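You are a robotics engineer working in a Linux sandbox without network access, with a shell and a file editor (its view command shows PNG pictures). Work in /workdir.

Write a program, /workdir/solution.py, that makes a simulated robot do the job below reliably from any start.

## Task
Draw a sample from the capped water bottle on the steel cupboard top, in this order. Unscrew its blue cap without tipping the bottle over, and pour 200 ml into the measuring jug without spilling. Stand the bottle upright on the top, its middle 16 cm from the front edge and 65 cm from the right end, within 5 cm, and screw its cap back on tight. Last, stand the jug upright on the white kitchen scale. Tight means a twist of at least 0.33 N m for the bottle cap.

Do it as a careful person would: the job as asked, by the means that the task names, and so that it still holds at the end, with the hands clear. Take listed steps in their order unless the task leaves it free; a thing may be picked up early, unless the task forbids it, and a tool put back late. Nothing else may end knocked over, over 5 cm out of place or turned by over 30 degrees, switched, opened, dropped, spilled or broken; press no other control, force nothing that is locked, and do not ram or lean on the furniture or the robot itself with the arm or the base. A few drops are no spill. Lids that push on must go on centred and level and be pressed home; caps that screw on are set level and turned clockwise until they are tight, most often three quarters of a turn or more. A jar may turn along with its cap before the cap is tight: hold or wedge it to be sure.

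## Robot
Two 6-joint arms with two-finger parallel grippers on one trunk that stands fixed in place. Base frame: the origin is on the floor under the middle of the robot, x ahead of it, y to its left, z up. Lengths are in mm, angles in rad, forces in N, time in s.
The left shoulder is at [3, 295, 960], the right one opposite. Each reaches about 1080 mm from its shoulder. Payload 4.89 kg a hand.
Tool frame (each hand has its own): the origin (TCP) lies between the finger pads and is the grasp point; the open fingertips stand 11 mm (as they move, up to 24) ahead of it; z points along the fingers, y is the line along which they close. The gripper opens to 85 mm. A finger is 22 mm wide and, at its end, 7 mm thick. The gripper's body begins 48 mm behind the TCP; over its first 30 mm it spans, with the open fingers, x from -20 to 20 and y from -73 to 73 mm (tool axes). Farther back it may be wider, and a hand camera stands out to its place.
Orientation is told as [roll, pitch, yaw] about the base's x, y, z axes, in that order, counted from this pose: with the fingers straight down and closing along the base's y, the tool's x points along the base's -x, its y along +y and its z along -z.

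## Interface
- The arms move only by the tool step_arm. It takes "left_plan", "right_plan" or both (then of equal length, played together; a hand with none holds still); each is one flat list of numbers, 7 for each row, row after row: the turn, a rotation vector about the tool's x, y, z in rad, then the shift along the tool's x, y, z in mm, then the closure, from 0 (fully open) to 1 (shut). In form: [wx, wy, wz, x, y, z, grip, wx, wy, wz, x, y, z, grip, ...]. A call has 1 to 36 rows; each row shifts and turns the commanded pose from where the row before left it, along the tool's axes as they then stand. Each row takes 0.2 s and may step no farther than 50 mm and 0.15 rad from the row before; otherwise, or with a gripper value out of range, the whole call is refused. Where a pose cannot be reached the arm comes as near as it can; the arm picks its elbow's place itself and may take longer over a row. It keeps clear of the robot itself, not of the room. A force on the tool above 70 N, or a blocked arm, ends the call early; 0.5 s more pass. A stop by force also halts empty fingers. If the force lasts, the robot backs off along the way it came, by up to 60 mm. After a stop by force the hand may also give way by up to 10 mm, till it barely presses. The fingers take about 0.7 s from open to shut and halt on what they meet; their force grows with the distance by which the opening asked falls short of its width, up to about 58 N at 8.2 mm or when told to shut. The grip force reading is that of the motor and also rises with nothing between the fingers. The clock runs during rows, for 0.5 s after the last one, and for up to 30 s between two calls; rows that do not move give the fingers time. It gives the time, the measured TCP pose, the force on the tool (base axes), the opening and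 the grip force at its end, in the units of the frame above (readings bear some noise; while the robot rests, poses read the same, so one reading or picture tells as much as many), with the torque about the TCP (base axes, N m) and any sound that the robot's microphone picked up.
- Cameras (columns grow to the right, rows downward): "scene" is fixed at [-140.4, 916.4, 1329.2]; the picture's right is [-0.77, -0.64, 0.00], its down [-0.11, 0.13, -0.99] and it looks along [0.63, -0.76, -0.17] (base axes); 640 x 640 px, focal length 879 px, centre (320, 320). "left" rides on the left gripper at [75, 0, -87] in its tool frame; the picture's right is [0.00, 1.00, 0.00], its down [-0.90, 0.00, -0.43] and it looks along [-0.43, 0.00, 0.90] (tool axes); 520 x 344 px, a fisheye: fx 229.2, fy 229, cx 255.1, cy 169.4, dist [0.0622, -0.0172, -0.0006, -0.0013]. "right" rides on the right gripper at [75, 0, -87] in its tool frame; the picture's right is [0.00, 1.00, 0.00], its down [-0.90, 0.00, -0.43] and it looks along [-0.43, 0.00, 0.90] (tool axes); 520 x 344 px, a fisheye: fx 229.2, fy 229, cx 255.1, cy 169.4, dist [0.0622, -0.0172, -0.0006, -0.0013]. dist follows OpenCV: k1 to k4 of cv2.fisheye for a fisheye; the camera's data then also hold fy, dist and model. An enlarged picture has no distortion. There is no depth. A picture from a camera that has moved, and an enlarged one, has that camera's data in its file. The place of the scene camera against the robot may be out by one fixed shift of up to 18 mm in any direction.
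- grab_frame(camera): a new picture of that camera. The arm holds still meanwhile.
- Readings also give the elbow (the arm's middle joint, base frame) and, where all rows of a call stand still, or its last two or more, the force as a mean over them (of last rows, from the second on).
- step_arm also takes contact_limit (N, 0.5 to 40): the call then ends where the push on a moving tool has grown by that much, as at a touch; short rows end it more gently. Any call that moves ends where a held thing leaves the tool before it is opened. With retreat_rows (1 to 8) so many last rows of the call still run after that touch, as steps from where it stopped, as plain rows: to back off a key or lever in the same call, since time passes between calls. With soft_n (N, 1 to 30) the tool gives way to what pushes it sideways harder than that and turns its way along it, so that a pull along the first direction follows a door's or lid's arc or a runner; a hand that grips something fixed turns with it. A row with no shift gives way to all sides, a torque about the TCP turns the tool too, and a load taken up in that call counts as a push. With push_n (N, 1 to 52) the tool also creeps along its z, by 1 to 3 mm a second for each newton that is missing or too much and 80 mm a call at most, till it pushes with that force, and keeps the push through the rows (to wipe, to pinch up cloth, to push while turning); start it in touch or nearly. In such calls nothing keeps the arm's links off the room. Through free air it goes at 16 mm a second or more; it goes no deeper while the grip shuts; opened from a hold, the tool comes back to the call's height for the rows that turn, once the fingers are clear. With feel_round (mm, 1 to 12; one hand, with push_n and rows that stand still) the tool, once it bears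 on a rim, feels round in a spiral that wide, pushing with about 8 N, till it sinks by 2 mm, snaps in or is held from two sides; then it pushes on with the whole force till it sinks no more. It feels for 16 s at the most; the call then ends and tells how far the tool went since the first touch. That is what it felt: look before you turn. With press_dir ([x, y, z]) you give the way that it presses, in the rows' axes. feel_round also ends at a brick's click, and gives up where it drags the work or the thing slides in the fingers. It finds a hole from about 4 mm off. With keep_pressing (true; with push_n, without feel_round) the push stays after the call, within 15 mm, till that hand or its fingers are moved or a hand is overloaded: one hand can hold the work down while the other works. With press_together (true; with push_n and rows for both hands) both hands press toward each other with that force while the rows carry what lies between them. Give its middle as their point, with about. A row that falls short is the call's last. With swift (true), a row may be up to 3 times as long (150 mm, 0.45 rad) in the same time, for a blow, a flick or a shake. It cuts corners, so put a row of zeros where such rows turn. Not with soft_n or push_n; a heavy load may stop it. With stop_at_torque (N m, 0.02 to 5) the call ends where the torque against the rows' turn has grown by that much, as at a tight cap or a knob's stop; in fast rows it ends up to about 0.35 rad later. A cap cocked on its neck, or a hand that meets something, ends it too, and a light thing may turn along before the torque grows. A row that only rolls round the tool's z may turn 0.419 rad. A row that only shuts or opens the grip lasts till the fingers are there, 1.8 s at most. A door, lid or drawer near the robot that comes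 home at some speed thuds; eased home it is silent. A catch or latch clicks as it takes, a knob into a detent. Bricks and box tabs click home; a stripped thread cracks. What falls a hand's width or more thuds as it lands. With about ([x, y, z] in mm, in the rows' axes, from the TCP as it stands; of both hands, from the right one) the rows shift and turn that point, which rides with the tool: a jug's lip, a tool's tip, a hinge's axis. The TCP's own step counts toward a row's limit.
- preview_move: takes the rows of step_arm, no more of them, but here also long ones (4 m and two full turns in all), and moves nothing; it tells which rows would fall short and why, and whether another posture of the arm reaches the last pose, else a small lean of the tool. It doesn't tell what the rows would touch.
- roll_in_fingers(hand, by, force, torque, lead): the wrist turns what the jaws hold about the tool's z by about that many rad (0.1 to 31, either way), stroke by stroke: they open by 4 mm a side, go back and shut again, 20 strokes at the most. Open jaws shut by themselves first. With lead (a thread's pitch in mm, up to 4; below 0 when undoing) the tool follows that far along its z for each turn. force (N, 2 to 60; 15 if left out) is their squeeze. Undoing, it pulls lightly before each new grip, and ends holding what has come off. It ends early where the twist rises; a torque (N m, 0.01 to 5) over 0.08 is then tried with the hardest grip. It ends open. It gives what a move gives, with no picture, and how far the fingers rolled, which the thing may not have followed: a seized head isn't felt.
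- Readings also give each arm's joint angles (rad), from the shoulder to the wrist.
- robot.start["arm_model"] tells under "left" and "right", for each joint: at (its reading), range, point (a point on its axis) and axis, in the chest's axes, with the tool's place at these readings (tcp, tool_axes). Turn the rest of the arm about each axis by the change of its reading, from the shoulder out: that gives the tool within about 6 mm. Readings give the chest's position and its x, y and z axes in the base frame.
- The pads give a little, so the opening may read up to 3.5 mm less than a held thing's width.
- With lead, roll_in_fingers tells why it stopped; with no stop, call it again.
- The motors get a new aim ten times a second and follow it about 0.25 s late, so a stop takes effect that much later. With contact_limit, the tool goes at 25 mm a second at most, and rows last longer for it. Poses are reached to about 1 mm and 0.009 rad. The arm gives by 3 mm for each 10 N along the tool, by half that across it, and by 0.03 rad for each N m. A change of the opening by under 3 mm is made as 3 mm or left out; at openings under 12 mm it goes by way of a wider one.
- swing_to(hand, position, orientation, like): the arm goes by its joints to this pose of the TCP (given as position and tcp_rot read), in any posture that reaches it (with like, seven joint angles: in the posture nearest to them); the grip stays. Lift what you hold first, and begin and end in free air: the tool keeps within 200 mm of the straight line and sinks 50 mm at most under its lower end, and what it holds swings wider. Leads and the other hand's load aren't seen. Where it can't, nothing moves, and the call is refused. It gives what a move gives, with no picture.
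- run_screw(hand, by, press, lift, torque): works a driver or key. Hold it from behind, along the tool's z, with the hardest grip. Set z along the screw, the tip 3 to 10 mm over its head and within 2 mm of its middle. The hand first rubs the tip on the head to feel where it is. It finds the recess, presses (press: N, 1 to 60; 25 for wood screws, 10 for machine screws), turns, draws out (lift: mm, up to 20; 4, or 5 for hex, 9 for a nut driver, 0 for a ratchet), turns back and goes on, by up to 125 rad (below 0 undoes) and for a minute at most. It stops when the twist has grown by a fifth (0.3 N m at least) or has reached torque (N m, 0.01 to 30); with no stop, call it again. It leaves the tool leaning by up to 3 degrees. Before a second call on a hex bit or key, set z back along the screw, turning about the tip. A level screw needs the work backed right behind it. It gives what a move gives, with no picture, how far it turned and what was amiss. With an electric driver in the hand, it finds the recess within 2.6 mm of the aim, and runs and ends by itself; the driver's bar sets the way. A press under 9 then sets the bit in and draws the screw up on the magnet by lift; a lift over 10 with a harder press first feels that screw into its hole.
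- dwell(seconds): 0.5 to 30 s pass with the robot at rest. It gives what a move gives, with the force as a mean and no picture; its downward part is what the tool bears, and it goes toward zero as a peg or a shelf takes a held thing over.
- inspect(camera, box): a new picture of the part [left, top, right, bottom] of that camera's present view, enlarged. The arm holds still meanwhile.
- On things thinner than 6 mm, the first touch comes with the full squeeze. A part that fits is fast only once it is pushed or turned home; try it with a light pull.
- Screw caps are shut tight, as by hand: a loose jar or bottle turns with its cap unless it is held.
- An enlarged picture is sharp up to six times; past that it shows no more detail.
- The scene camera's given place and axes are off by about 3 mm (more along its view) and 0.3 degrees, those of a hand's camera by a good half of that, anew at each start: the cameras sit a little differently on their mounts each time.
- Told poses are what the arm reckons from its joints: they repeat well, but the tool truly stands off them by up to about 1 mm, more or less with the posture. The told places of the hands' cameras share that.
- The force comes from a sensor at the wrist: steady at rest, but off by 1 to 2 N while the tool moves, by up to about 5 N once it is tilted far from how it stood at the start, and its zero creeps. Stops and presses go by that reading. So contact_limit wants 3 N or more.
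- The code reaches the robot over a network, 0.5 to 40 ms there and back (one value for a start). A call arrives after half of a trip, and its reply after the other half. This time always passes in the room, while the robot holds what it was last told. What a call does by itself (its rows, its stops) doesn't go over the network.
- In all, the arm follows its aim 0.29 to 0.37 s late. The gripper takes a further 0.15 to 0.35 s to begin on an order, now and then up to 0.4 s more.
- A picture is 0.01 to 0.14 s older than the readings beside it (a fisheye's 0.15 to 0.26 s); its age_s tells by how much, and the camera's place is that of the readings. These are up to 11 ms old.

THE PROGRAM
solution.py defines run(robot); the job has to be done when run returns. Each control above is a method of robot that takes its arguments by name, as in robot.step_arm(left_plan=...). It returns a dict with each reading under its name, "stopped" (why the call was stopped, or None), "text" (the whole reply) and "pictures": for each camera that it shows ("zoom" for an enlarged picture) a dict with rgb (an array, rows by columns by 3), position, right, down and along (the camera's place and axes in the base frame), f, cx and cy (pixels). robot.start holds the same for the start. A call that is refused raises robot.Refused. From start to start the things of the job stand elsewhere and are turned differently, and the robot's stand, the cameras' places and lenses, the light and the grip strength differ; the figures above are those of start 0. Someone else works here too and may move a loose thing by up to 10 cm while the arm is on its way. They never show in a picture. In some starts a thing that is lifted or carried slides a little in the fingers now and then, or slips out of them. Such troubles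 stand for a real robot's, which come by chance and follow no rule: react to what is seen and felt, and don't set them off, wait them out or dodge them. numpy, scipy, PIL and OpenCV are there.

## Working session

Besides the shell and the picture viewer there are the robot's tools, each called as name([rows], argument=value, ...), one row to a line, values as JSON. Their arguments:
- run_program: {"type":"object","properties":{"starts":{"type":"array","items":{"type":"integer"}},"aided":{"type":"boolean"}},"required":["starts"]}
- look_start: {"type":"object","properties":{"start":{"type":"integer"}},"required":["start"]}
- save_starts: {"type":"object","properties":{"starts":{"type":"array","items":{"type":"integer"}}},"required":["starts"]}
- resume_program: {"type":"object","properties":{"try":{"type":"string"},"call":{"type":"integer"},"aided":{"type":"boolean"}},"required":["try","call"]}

Start 0 reads:
time_s: 0.0
left_position: [364.6, 133.3, 1321.5]
left_tcp_rot: [0.0, 0.0, 0.0]
left_force: [0.0, 0.0, 0.0]
left_torque: [0.0, 0.0, 0.0]
left_finger_gap: 85.2
left_gripper_force: 0.1
left_joint angles: [0.429, -0.12, 0.0, 1.21, 1.089, 1.571, 0.429]
left_elbow: [11.0, 435.0, 1382.0]
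right_position: [344.0, -179.3, 1292.8]
right_tcp_rot: [0.003, 0.002, -0.003]
right_force: [0.0, 0.0, 0.0]
right_torque: [0.0, 0.0, 0.0]
right_finger_gap: 85.2
right_gripper_force: 0.0
right_joint angles: [0.332, -0.258, 0.0, 1.398, 1.138, 1.566, 0.335]
right_elbow: [-44.9, -449.1, 1371.0]
chest position: [0.0, 0.1, 960.0]
chest axes: [[1.0, 0.0, 0.0], [0.0, 1.0, 0.0], [0.0, 0.0, 1.0]]
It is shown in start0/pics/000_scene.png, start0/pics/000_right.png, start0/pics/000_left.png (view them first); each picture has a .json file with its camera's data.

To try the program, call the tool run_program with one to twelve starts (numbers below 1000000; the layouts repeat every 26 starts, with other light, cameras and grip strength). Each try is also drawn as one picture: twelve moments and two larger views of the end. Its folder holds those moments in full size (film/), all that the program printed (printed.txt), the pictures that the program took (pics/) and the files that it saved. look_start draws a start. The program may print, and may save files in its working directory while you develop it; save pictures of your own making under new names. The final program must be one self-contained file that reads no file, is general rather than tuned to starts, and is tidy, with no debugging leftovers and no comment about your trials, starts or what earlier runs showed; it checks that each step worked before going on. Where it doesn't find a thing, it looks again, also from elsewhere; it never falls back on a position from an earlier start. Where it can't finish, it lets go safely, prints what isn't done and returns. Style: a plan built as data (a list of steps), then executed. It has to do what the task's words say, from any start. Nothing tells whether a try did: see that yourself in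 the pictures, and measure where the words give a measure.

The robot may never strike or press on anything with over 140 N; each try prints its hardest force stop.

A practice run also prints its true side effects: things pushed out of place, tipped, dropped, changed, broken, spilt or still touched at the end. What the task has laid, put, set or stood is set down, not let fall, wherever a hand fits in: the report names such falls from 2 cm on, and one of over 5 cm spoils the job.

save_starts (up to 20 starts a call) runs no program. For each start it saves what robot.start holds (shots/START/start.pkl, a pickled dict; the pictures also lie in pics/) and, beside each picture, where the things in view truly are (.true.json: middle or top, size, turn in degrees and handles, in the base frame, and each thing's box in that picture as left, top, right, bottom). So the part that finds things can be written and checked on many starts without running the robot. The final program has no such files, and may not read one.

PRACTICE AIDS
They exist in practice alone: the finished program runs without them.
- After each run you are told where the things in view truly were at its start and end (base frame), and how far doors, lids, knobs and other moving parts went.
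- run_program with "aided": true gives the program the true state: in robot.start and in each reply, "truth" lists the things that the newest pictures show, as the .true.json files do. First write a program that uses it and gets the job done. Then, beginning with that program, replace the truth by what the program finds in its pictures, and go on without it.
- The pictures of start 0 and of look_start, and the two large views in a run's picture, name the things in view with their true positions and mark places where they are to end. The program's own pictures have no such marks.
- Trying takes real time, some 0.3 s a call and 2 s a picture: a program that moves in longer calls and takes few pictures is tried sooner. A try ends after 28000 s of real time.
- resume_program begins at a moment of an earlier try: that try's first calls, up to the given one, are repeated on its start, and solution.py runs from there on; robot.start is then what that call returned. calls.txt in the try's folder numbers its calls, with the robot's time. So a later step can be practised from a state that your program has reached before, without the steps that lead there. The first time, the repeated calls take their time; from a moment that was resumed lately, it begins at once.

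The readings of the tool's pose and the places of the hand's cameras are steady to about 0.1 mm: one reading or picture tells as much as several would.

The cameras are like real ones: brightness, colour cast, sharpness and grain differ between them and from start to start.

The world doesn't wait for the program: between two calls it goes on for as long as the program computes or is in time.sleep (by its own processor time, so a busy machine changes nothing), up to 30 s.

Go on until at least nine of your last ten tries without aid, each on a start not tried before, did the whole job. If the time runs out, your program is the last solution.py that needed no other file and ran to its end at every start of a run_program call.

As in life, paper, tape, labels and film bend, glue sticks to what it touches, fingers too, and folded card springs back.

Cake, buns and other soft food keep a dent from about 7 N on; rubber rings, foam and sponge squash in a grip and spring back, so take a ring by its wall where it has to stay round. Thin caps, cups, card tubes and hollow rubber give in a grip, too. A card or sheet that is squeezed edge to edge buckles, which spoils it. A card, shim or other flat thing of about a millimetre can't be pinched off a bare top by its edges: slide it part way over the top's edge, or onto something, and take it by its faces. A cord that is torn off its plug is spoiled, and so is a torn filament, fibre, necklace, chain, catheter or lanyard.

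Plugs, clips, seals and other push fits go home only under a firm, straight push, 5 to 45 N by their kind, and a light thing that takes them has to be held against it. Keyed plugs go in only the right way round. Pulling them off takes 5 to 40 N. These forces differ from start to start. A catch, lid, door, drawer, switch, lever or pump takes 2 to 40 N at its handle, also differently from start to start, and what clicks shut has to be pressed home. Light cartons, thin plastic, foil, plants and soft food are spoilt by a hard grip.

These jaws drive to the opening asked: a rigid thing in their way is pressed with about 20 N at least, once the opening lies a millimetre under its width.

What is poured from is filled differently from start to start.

```bash
cd /workdir; ls -laR . | head -50; cat start0/pics/*.json; nproc; free -g; python3 -c "import numpy, scipy, cv2, PIL; print(numpy.__version__, scipy.__version__, cv2.__version__, PIL.__version__)"; python3 --version
```

```text
.:
total 16
drwxr-xr-x  4 agent agent 4096 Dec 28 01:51 .
drwxr-xr-x 22 root  root  4096 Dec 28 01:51 ..
drwxr-xr-x  2 agent agent 4096 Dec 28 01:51 pics
drwxr-xr-x  3 agent agent 4096 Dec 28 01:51 start0

./pics:
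total 8
drwxr-xr-x 2 agent agent 4096 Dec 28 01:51 .
drwxr-xr-x 4 agent agent 4096 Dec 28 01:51 ..

./start0:
total 12
drwxr-xr-x 3 agent agent 4096 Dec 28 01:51 .
drwxr-xr-x 4 agent agent 4096 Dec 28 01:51 ..
drwxr-xr-x 2 agent agent 4096 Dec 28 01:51 pics

./start0/pics:
total 988
drwxr-xr-x 2 agent agent   4096 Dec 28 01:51 .
drwxr-xr-x 3 agent agent   4096 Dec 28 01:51 ..
-rw-r--r-- 1 agent agent    273 Jan  1  1970 000_left.json
-rw-r--r-- 1 agent agent 207820 Jan  1  1970 000_left.png
-rw-r--r-- 1 agent agent    272 Jan  1  1970 000_right.json
-rw-r--r-- 1 agent agent 254204 Jan  1  1970 000_right.png
-rw-r--r-- 1 agent agent    196 Jan  1  1970 000_scene.json
-rw-r--r-- 1 agent agent 524020 Jan  1  1970 000_scene.png
{"position": [290.4, 134.2, 1409.2], "right": [-0.0024, 1.0, -0.0011], "down": [0.9032, 0.0026, 0.4293], "along": [0.4293, -0.0001, -0.9032], "f": 229.2, "cx": 255.1, "cy": 169.4, "fy": 229.0, "dist": [0.0622, -0.0172, -0.0006, -0.0013], "model": "fisheye", "age_s": 0.203}{"position": [269.9, -179.6, 1380.5], "right": [0.0012, 1.0, 0.0032], "down": [0.9043, -0.0024, 0.4269], "along": [0.4269, 0.0024, -0.9043], "f": 229.2, "cx": 255.1, "cy": 169.4, "fy": 229.0, "dist": [0.0622, -0.0172, -0.0006, -0.0013], "model": "fisheye", "age_s": 0.175}{"position": [-140.4, 916.4, 1329.2], "right": [-0.7687, -0.6396, 0.0], "down": [-0.1067, 0.1283, -0.986], "along": [0.6306, -0.758, -0.1668], "f": 879.2, "cx": 320.0, "cy": 320.0, "age_s": 0.048}2
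               total        used        free      shared  buff/cache   available
Mem:               3           0           3           0           0           3
Swap:              0           0           0
2.3.5 1.16.1 4.12.0 12.3.0
Python 3.13.15
```

View /workdir/start0/pics/000_scene.png

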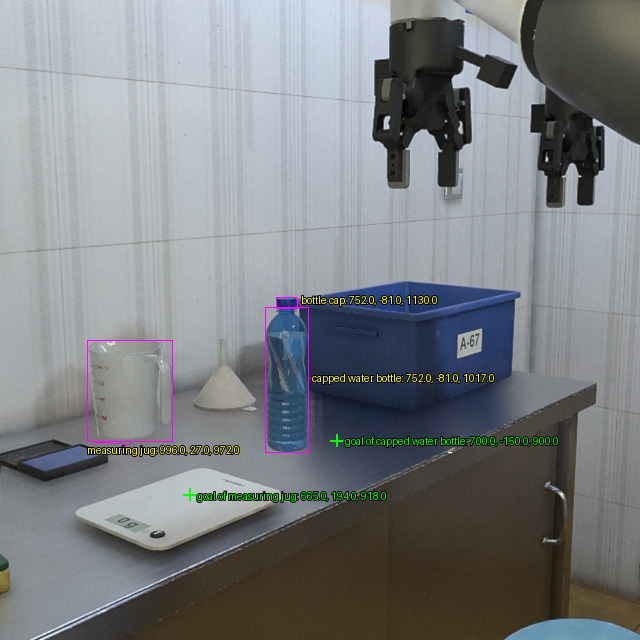

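View /workdir/start0/pics/000_left.png

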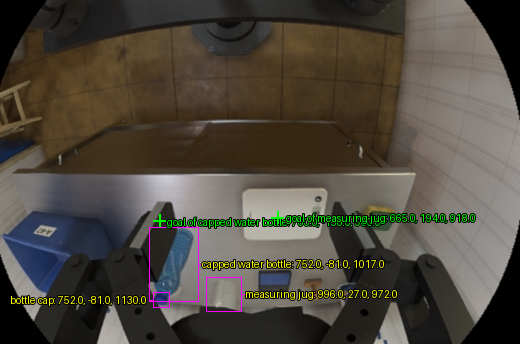

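View /workdir/start0/pics/000_right.png

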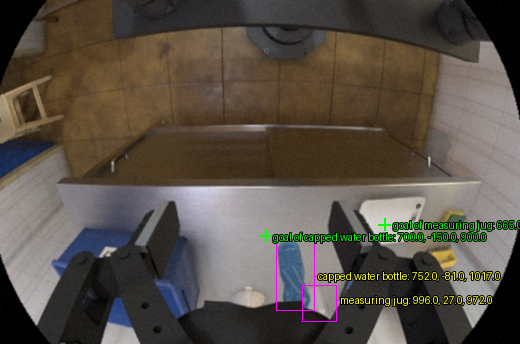

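save_starts(starts=[0,1,2,3,4,5,6,7,8,9,10,11,12,13,14,15,16,17,18,19])

```text
shots/0: start.pkl, pics/000_scene.true.json, pics/000_right.true.json, pics/000_left.true.json
shots/1: start.pkl, pics/000_scene.true.json, pics/000_right.true.json, pics/000_left.true.json
shots/2: start.pkl, pics/000_scene.true.json, pics/000_right.true.json, pics/000_left.true.json
shots/3: start.pkl, pics/000_scene.true.json, pics/000_right.true.json, pics/000_left.true.json
shots/4: start.pkl, pics/000_scene.true.json, pics/000_right.true.json, pics/000_left.true.json
shots/5: start.pkl, pics/000_scene.true.json, pics/000_right.true.json, pics/000_left.true.json
shots/6: start.pkl, pics/000_scene.true.json, pics/000_right.true.json, pics/000_left.true.json
shots/7: start.pkl, pics/000_scene.true.json, pics/000_right.true.json, pics/000_left.true.json
shots/8: start.pkl, pics/000_scene.true.json, pics/000_right.true.json, pics/000_left.true.json
shots/9: start.pkl, pics/000_scene.true.json, pics/000_right.true.json, pics/000_left.true.json
shots/10: start.pkl, pics/000_scene.true.json, pics/000_right.true.json, pics/000_left.true.json
shots/11: start.pkl, pics/000_scene.true.json, pics/000_right.true.json, pics/000_left.true.json
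shots/12: start.pkl, pics/000_scene.true.json, pics/000_right.true.json, pics/000_left.true.json
shots/13: start.pkl, pics/000_scene.true.json, pics/000_right.true.json, pics/000_left.true.json
shots/14: start.pkl, pics/000_scene.true.json, pics/000_right.true.json, pics/000_left.true.json
shots/15: start.pkl, pics/000_scene.true.json, pics/000_right.true.json, pics/000_left.true.json
shots/16: start.pkl, pics/000_scene.true.json, pics/000_right.true.json, pics/000_left.true.json
shots/17: start.pkl, pics/000_scene.true.json, pics/000_right.true.json, pics/000_left.true.json
shots/18: start.pkl, pics/000_scene.true.json, pics/000_right.true.json, pics/000_left.true.json
shots/19: start.pkl, pics/000_scene.true.json, pics/000_right.true.json, pics/000_left.true.json
```

save_starts(starts=[20,21,22,23,24,25,26,27,28,29,30,31,32,33,34,35,36,37,38,39])

```text
shots/20: start.pkl, pics/000_scene.true.json, pics/000_right.true.json, pics/000_left.true.json
shots/21: start.pkl, pics/000_scene.true.json, pics/000_right.true.json, pics/000_left.true.json
shots/22: start.pkl, pics/000_scene.true.json, pics/000_right.true.json, pics/000_left.true.json
shots/23: start.pkl, pics/000_scene.true.json, pics/000_right.true.json, pics/000_left.true.json
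shots/24: start.pkl, pics/000_scene.true.json, pics/000_right.true.json, pics/000_left.true.json
shots/25: start.pkl, pics/000_scene.true.json, pics/000_right.true.json, pics/000_left.true.json
shots/26: start.pkl, pics/000_scene.true.json, pics/000_right.true.json, pics/000_left.true.json
shots/27: start.pkl, pics/000_scene.true.json, pics/000_right.true.json, pics/000_left.true.json
shots/28: start.pkl, pics/000_scene.true.json, pics/000_right.true.json, pics/000_left.true.json
shots/29: start.pkl, pics/000_scene.true.json, pics/000_right.true.json, pics/000_left.true.json
shots/30: start.pkl, pics/000_scene.true.json, pics/000_right.true.json, pics/000_left.true.json
shots/31: start.pkl, pics/000_scene.true.json, pics/000_right.true.json, pics/000_left.true.json
shots/32: start.pkl, pics/000_scene.true.json, pics/000_right.true.json, pics/000_left.true.json
shots/33: start.pkl, pics/000_scene.true.json, pics/000_right.true.json, pics/000_left.true.json
shots/34: start.pkl, pics/000_scene.true.json, pics/000_right.true.json, pics/000_left.true.json
shots/35: start.pkl, pics/000_scene.true.json, pics/000_right.true.json, pics/000_left.true.json
shots/36: start.pkl, pics/000_scene.true.json, pics/000_right.true.json, pics/000_left.true.json
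shots/37: start.pkl, pics/000_scene.true.json, pics/000_right.true.json, pics/000_left.true.json
shots/38: start.pkl, pics/000_scene.true.json, pics/000_right.true.json, pics/000_left.true.json
shots/39: start.pkl, pics/000_scene.true.json, pics/000_right.true.json, pics/000_left.true.json
```

```bash
cd /workdir; ls -R shots/0; cat shots/0/pics/*.true.json; python3 -c "
import pickle,pprint
d=pickle.load(open('shots/0/start.pkl','rb'))
for k,v in d.items():
    if k=='pictures':
        for c,p in v.items(): print(c,{a:(b if a!='rgb' else b.shape) for a,b in p.items()})
    else: print(k, pprint.pformat(v,width=200))
"
```

```text
shots/0:
pics
start.pkl

shots/0/pics:
000_left.json
000_left.png
000_left.true.json
000_right.json
000_right.png
000_right.true.json
000_scene.json
000_scene.png
000_scene.true.json
{"time_s": 0.0, "things": [{"name": "capped water bottle", "centre": [752.0, -81.0, 1017.0], "size": [65.0, 62.0, 234.0], "yaw": -71.0, "tilt": 0, "foot_top_z": [900.0, 1134.0], "box": [149, 227, 198, 301]}, {"name": "measuring jug", "centre": [996.0, 27.0, 972.0], "size": [173.0, 120.0, 145.0], "yaw": -178.0, "tilt": 0, "foot_top_z": [900.0, 1045.0], "handles": [[916.0, 24.0, 980.0]], "box": [206, 277, 241, 311]}, {"name": "packing cupboard top", "top": [842.0, -100.0, 900.0], "size": [1390.0, 576.0], "yaw": -90.0}, {"name": "kitchen scale pan", "top": [665.0, 194.0, 918.0], "size": [146.0, 140.0], "yaw": 180.0}, {"name": "bottle cap", "centre": [752.0, -81.0, 1130.0], "size": [32.0, 31.0, 14.0], "yaw": -71.0, "tilt": 0, "foot_top_z": [1123.0, 1137.0], "box": [153, 292, 169, 307]}]}{"time_s": 0.0, "things": [{"name": "capped water bottle", "centre": [752.0, -81.0, 1017.0], "size": [65.0, 62.0, 234.0], "yaw": -71.0, "tilt": 0, "foot_top_z": [900.0, 1134.0], "box":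 [276, 239, 314, 310]}, {"name": "measuring jug", "centre": [996.0, 27.0, 972.0], "size": [173.0, 120.0, 145.0], "yaw": -178.0, "tilt": 0, "foot_top_z": [900.0, 1045.0], "handles": [[916.0, 24.0, 980.0]], "box": [302, 285, 336, 321]}, {"name": "packing cupboard top", "top": [842.0, -100.0, 900.0], "size": [1390.0, 576.0], "yaw": -90.0}, {"name": "kitchen scale pan", "top": [665.0, 194.0, 918.0], "size": [146.0, 140.0], "yaw": 180.0}, {"name": "bottle cap", "centre": [752.0, -81.0, 1130.0], "size": [32.0, 31.0, 14.0], "yaw": -71.0, "tilt": 0, "foot_top_z": [1123.0, 1137.0]}]}{"time_s": 0.0, "things": [{"name": "capped water bottle", "centre": [752.0, -81.0, 1017.0], "size": [65.0, 62.0, 234.0], "yaw": -71.0, "tilt": 0, "foot_top_z": [900.0, 1134.0], "box": [265, 307, 308, 452]}, {"name": "measuring jug", "centre": [996.0, 27.0, 972.0], "size": [173.0, 120.0, 145.0], "yaw": -178.0, "tilt": 0, "foot_top_z": [900.0, 1045.0], "handles": [[916.0, 24.0, 980.0]], "box": [87, 340, 172, 441]}, {"name": "packing cupboard top", "top": [842.0, -100.0, 900.0], "size": [1390.0, 576.0], "yaw": -90.0}, {"name": "kitchen scale pan", "top": [665.0, 194.0, 918.0], "size": [146.0, 140.0], "yaw": 180.0}, {"name": "bottle cap", "centre": [752.0, -81.0, 1130.0], "size": [32.0, 31.0, 14.0], "yaw": -71.0, "tilt": 0, "foot_top_z": [1123.0, 1137.0], "box": [276, 297, 297, 308]}]}stopped None
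text ('time_s: 0.0\n'
 'left_position: [364.6, 133.3, 1321.5]\n'
 'left_tcp_rot: [0.0, 0.0, 0.0]\n'
 'left_force: [0.0, 0.0, 0.0]\n'
 'left_torque: [0.0, 0.0, 0.0]\n'
 'left_finger_gap: 85.2\n'
 'left_gripper_force: 0.1\n'
 'left_joint angles: [0.429, -0.12, 0.0, 1.21, 1.089, 1.571, 0.429]\n'
 'left_elbow: [11.0, 435.0, 1382.0]\n'
 'right_position: [344.0, -179.3, 1292.8]\n'
 'right_tcp_rot: [0.003, 0.002, -0.003]\n'
 'right_force: [0.0, 0.0, 0.0]\n'
 'right_torque: [0.0, 0.0, 0.0]\n'
 'right_finger_gap: 85.2\n'
 'right_gripper_force: 0.0\n'
 'right_joint angles: [0.332, -0.258, 0.0, 1.398, 1.138, 1.566, 0.335]\n'
 'right_elbow: [-44.9, -449.1, 1371.0]\n'
 'chest position: [0.0, 0.1, 960.0]\n'
 'chest axes: [[1.0, 0.0, 0.0], [0.0, 1.0, 0.0], [0.0, 0.0, 1.0]]')
time_s 0.0
left_position [364.6, 133.3, 1321.5]
left_tcp_rot [0.0, 0.0, 0.0]
left_force [0.0, 0.0, 0.0]
left_torque [0.0, 0.0, 0.0]
left_finger_gap 85.2
left_gripper_force 0.1
left_joint angles [0.429, -0.12, 0.0, 1.21, 1.089, 1.571, 0.429]
left_elbow [11.0, 435.0, 1382.0]
right_position [344.0, -179.3, 1292.8]
right_tcp_rot [0.003, 0.002, -0.003]
right_force [0.0, 0.0, 0.0]
right_torque [0.0, 0.0, 0.0]
right_finger_gap 85.2
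right_gripper_force 0.0
right_joint angles [0.332, -0.258, 0.0, 1.398, 1.138, 1.566, 0.335]
right_elbow [-44.9, -449.1, 1371.0]
chest position [0.0, 0.1, 960.0]
chest axes [[1.0, 0.0, 0.0], [0.0, 1.0, 0.0], [0.0, 0.0, 1.0]]
scene {'position': array([-140.4,  916.4, 1329.2]), 'right': array([-0.7687, -0.6396,  0.    ]), 'down': array([-0.1067,  0.1283, -0.986 ]), 'along': array([ 0.6306, -0.758 , -0.1668]), 'f': 879.2, 'cx': 320.0, 'cy': 320.0, 'age_s': 0.048, 'rgb': (640, 640, 3)}
right {'position': array([ 269.9, -179.6, 1380.5]), 'right': array([0.0012, 1.    , 0.0032]), 'down': array([ 0.9043, -0.0024,  0.4269]), 'along': array([ 0.4269,  0.0024, -0.9043]), 'f': 229.2, 'cx': 255.1, 'cy': 169.4, 'fy': 229.0, 'dist': array([ 0.0622, -0.0172, -0.0006, -0.0013]), 'model': 'fisheye', 'age_s': 0.175, 'rgb': (344, 520, 3)}
left {'position': array([ 290.4,  134.2, 1409.2]), 'right': array([-0.0024,  1.    , -0.0011]), 'down': array([0.9032, 0.0026, 0.4293]), 'along': array([ 4.293e-01, -1.000e-04, -9.032e-01]), 'f': 229.2, 'cx': 255.1, 'cy': 169.4, 'fy': 229.0, 'dist': array([ 0.0622, -0.0172, -0.0006, -0.0013]), 'model': 'fisheye', 'age_s': 0.203, 'rgb': (344, 520, 3)}
arm_model {'left': {'at': [0.429, -0.12025, 0.0, 1.20882, 1.08856, 1.5708, 0.42918],
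          'axis': [[0.0, 0.0, -1.0], [0.416, 0.9094, 0.0], [0.0, 0.0, 0.0], [0.416, 0.9094, 0.0], [-0.416, -0.9094, 0.0], [0.9094, -0.416, 0.0], [0.0, -0.0001, 1.0]],
          'point': [[60.0, 420.0, 0.0], [2.6, 294.5, 0.0], [2.6, 294.5, 0.0], [10.7, 434.9, 421.9], [326.5, 290.4, 603.7], [273.7, 174.9, 603.7], [364.6, 133.3, 503.7]],
          'range': [[-2.96706, 2.96706], [-1.65806, 1.95477], [0.0, 0.0], [0.03491, 2.86234], [-1.15192, 4.76475], [-2.96706, 2.96706], [-3.05433, 3.05433]],
          'slides': [False, False, False, False, False, False, False],
          'tcp': [364.6, 133.3, 361.7],
          'tool_axes': [[-1.0, -0.0002, 0.0], [-0.0002, 1.0, 0.0001], [0.0, 0.0001, -1.0]]},
 'right': {'at': [0.33196, -0.25883, 0.0, 1.39818, 1.13848, 1.56608, 0.33475],
           'axis': [[0.0, 0.0, 1.0], [-0.3259, 0.9454, 0.0], [0.0, 0.0, 0.0], [-0.3259, 0.9454, 0.0], [0.3259, -0.9454, 0.0], [-0.9454, -0.3259, 0.0008], [-0.0023, 0.0042, -1.0]],
           'point': [[60.0, -420.0, 0.0], [15.0, -289.5, 0.0], [15.0, -289.5, 0.0], [-45.1, -448.8, 410.8], [291.5, -332.8, 574.8], [250.1, -212.7, 574.8], [344.4, -179.7, 474.7]],
           'range': [[-2.96706, 2.96706], [-1.65806, 1.95477], [0.0, 0.0], [0.03491, 2.86234], [-1.15192, 4.76475], [-2.96706, 2.96706], [-3.05433, 3.05433]],
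           'slides': [False, False, False, False, False, False, False],
           'tcp': [344.1, -179.1, 332.7],
           'tool_axes': [[-1.0, 0.0028, 0.0023], [0.0028, 1.0, 0.0042], [-0.0023, 0.0042, -1.0]]}}
```

```bash
cd /workdir; python3 -c "
import pickle,json,numpy as np
for s in range(40):
    d=pickle.load(open(f'shots/{s}/start.pkl','rb'))
    T={}
    for c in ['scene','left','right']:
        for t in json.load(open(f'shots/{s}/pics/000_{c}.true.json'))['things']: T.setdefault(t['name'],t)
    b=T.get('capped water bottle');j=T.get('measuring jug');top=T.get('packing cupboard top');sc=T.get('kitchen scale pan');cap=T.get('bottle cap')
    print(s,'B',b['centre'],b['size'],'J',j['centre'],j['size'],j['yaw'],'T',top['top'],top['size'],top['yaw'],'S',sc and (sc['top'],sc['size'],sc['yaw']),'C',cap['foot_top_z'], set(T)-{'capped water bottle','measuring jug','packing cupboard top','kitchen scale pan','bottle cap'})
for s in range(40):
    d=pickle.load(open(f'shots/{s}/start.pkl','rb'))
    p=d['pictures']['scene']
    print(s,p['position'],p['along'],p['f'],d['left_position'],d['right_position'],d['chest position'],d['pictures']['left']['f'])
"
python3 -c "
from PIL import Image
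import pickle
for k in range(0,40,9):
    im=Image.new('RGB',(1920,1920))
    for i in range(9):
        if k+i>=40: break
        d=pickle.load(open(f'/workdir/shots/{k+i}/start.pkl','rb'))
        im.paste(Image.fromarray(d['pictures']['scene']['rgb']),(640*(i%3),640*(i//3)))
    im.save(f'/tmp/m{k}.png')
"
```

```text
0 B [752.0, -81.0, 1017.0] [65.0, 62.0, 234.0] J [996.0, 27.0, 972.0] [173.0, 120.0, 145.0] -178.0 T [842.0, -100.0, 900.0] [1390.0, 576.0] -90.0 S ([665.0, 194.0, 918.0], [146.0, 140.0], 180.0) C [1123.0, 1137.0] set()
1 B [709.0, -91.0, 1017.0] [65.0, 62.0, 234.0] J [837.0, -90.0, 972.0] [173.0, 120.0, 145.0] -98.0 T [842.0, -100.0, 900.0] [1390.0, 576.0] -90.0 S ([665.0, 194.0, 918.0], [146.0, 140.0], -180.0) C [1123.0, 1137.0] {'kitchen scale tare button'}
2 B [685.0, -37.0, 1017.0] [65.0, 62.0, 234.0] J [860.0, 20.0, 972.0] [173.0, 120.0, 145.0] 18.0 T [842.0, -50.0, 900.0] [1390.0, 576.0] -90.0 S ([665.0, 244.0, 918.0], [146.0, 140.0], 180.0) C [1123.0, 1137.0] set()
3 B [713.0, -94.0, 1017.0] [65.0, 62.0, 234.0] J [894.0, 23.0, 972.0] [173.0, 120.0, 145.0] 99.0 T [842.0, -100.0, 900.0] [1390.0, 576.0] -90.0 S ([665.0, 194.0, 918.0], [146.0, 140.0], 180.0) C [1123.0, 1137.0] {'kitchen scale tare button', 'kitchen scale'}
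4 B [696.0, -94.0, 1017.0] [65.0, 62.0, 234.0] J [861.0, -14.0, 972.0] [173.0, 120.0, 145.0] -14.0 T [842.0, -100.0, 900.0] [1390.0, 576.0] -90.0 S ([665.0, 194.0, 918.0], [146.0, 140.0], 180.0) C [1123.0, 1137.0] set()
5 B [724.0, -130.0, 1017.0] [65.0, 62.0, 234.0] J [956.0, -29.0, 972.0] [173.0, 120.0, 145.0] -154.0 T [842.0, -150.0, 900.0] [1390.0, 576.0] -90.0 S ([665.0, 144.0, 918.0], [146.0, 140.0], 180.0) C [1123.0, 1137.0] {'kitchen scale tare button', 'kitchen scale'}
6 B [732.0, -70.0, 1017.0] [65.0, 62.0, 234.0] J [982.0, 50.0, 972.0] [173.0, 120.0, 145.0] 5.0 T [842.0, -100.0, 900.0] [1390.0, 576.0] -90.0 S ([665.0, 194.0, 918.0], [146.0, 140.0], 180.0) C [1123.0, 1137.0] set()Traceback (most recent call last):
  File "<string>", line 9, in <module>
    print(s,'B',b['centre'],b['size'],'J',j['centre'],j['size'],j['yaw'],'T',top['top'],top['size'],top['yaw'],'S',sc and (sc['top'],sc['size'],sc['yaw']),'C',cap['foot_top_z'], set(T)-{'capped water bottle','measuring jug','packing cupboard top','kitchen scale pan','bottle cap'})
                                                                                                                                                               ~~~^^^^^^^^^^^^^^
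TypeError: 'NoneType' object is not subscriptable
```

```bash
cd /workdir; python3 -c "
import pickle,json,numpy as np
for s in range(40):
    d=pickle.load(open(f'shots/{s}/start.pkl','rb'))
    T={}
    for c in ['scene','left','right']:
        for t in json.load(open(f'shots/{s}/pics/000_{c}.true.json'))['things']: T.setdefault(t['name'],t)
    b=T.get('capped water bottle');j=T.get('measuring jug');top=T.get('packing cupboard top');sc=T.get('kitchen scale pan');cap=T.get('bottle cap')
    print(s,'B',b and b['centre'],'J',j and (j['centre'],j['yaw'],j['handles']),'T',top['top'],top['yaw'],'S',sc and (sc['top'],sc['yaw']), set(T)-{'capped water bottle','measuring jug','packing cupboard top','kitchen scale pan','bottle cap'})
    if s==3: print(T)
for s in range(40):
    d=pickle.load(open(f'shots/{s}/start.pkl','rb'))
    p=d['pictures']['scene']
    print(s,p['position'],p['along'],p['f'],d['left_position'],d['right_position'],d['chest position'],d['pictures']['left']['f'])
"
```

```text
0 B [752.0, -81.0, 1017.0] J ([996.0, 27.0, 972.0], -178.0, [[916.0, 24.0, 980.0]]) T [842.0, -100.0, 900.0] -90.0 S ([665.0, 194.0, 918.0], 180.0) set()
1 B [709.0, -91.0, 1017.0] J ([837.0, -90.0, 972.0], -98.0, [[826.0, -170.0, 980.0]]) T [842.0, -100.0, 900.0] -90.0 S ([665.0, 194.0, 918.0], -180.0) {'kitchen scale tare button'}
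2 B [685.0, -37.0, 1017.0] J ([860.0, 20.0, 972.0], 18.0, [[936.0, 45.0, 980.0]]) T [842.0, -50.0, 900.0] -90.0 S ([665.0, 244.0, 918.0], 180.0) set()
3 B [713.0, -94.0, 1017.0] J ([894.0, 23.0, 972.0], 99.0, [[882.0, 103.0, 980.0]]) T [842.0, -100.0, 900.0] -90.0 S ([665.0, 194.0, 918.0], 180.0) {'kitchen scale', 'kitchen scale tare button'}
{'capped water bottle': {'name': 'capped water bottle', 'centre': [713.0, -94.0, 1017.0], 'size': [65.0, 62.0, 234.0], 'yaw': 28.0, 'tilt': 0, 'foot_top_z': [900.0, 1134.0], 'box': [382, 348, 422, 479]}, 'measuring jug': {'name': 'measuring jug', 'centre': [894.0, 23.0, 972.0], 'size': [173.0, 120.0, 145.0], 'yaw': 99.0, 'tilt': 0, 'foot_top_z': [900.0, 1045.0], 'handles': [[882.0, 103.0, 980.0]], 'box': [418, 362, 479, 450]}, 'packing cupboard top': {'name': 'packing cupboard top', 'top': [842.0, -100.0, 900.0], 'size': [1390.0, 576.0], 'yaw': -90.0}, 'kitchen scale pan': {'name': 'kitchen scale pan', 'top': [665.0, 194.0, 918.0], 'size': [146.0, 140.0], 'yaw': 180.0}, 'bottle cap': {'name': 'bottle cap', 'centre': [713.0, -94.0, 1130.0], 'size': [32.0, 31.0, 14.0], 'yaw': 28.0, 'tilt': 0, 'foot_top_z': [1123.0, 1137.0], 'box': [394, 338, 413, 349]}, 'kitchen scale tare button': {'name': 'kitchen scale tare button', 'centre': [610.0, 298.0, 919.0], 'handles': [[610.0, 298.0, 921.0]], 'moves': 'slides', 'axis': [0.0, 0.0, -1.0], 'now': -0.0, 'shut_open': [0.0, 2.0]}, 'kitchen scale': {'name': 'kitchen scale', 'centre': [665.0, 212.0, 909.0], 'size': [170.0, 220.0, 18.0], 'yaw': 180.0, 'tilt': 0, 'foot_top_z': [900.0, 918.0], 'box': [230, 408, 352, 449]}}
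4 B [696.0, -94.0, 1017.0] J ([861.0, -14.0, 972.0], -14.0, [[939.0, -34.0, 980.0]]) T [842.0, -100.0, 900.0] -90.0 S ([665.0, 194.0, 918.0], 180.0) set()
5 B [724.0, -130.0, 1017.0] J ([956.0, -29.0, 972.0], -154.0, [[883.0, -64.0, 980.0]]) T [842.0, -150.0, 900.0] -90.0 S ([665.0, 144.0, 918.0], 180.0) {'kitchen scale', 'kitchen scale tare button'}
6 B [732.0, -70.0, 1017.0] J ([982.0, 50.0, 972.0], 5.0, [[1062.0, 58.0, 980.0]]) T [842.0, -100.0, 900.0] -90.0 S ([665.0, 194.0, 918.0], 180.0) set()
7 B [745.0, -124.0, 1017.0] J ([927.0, -58.0, 972.0], 75.0, [[948.0, 19.0, 980.0]]) T [842.0, -150.0, 900.0] -90.0 S ([665.0, 144.0, 918.0], 180.0) set()
8 B [718.0, -115.0, 1017.0] J ([886.0, -66.0, 972.0], -115.0, [[852.0, -139.0, 980.0]]) T [842.0, -150.0, 900.0] -90.0 S ([665.0, 144.0, 918.0], 180.0) set()
9 B [685.0, -69.0, 1017.0] J ([785.0, 70.0, 972.0], 180.0, [[705.0, 70.0, 980.0]]) T [842.0, -100.0, 900.0] -90.0 S ([665.0, 194.0, 918.0], 180.0) set()
10 B [700.0, -30.0, 1017.0] J ([872.0, 23.0, 972.0], 23.0, [[947.0, 55.0, 980.0]]) T [842.0, -50.0, 900.0] -90.0 S ([665.0, 244.0, 918.0], 180.0) {'kitchen scale', 'kitchen scale tare button'}
11 B [714.0, -64.0, 1017.0] J ([970.0, 18.0, 972.0], -86.0, [[975.0, -62.0, 980.0]]) T [842.0, -100.0, 900.0] -90.0 S ([665.0, 194.0, 918.0], 180.0) set()
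12 B [739.0, -71.0, 1017.0] J ([963.0, -11.0, 972.0], 17.0, [[1040.0, 13.0, 980.0]]) T [842.0, -100.0, 900.0] -90.0 S ([665.0, 194.0, 918.0], 180.0) set()Traceback (most recent call last):
  File "<string>", line 9, in <module>
    print(s,'B',b and b['centre'],'J',j and (j['centre'],j['yaw'],j['handles']),'T',top['top'],top['yaw'],'S',sc and (sc['top'],sc['yaw']), set(T)-{'capped water bottle','measuring jug','packing cupboard top','kitchen scale pan','bottle cap'})
                                                                                    ~~~^^^^^^^
TypeError: 'NoneType' object is not subscriptable
```

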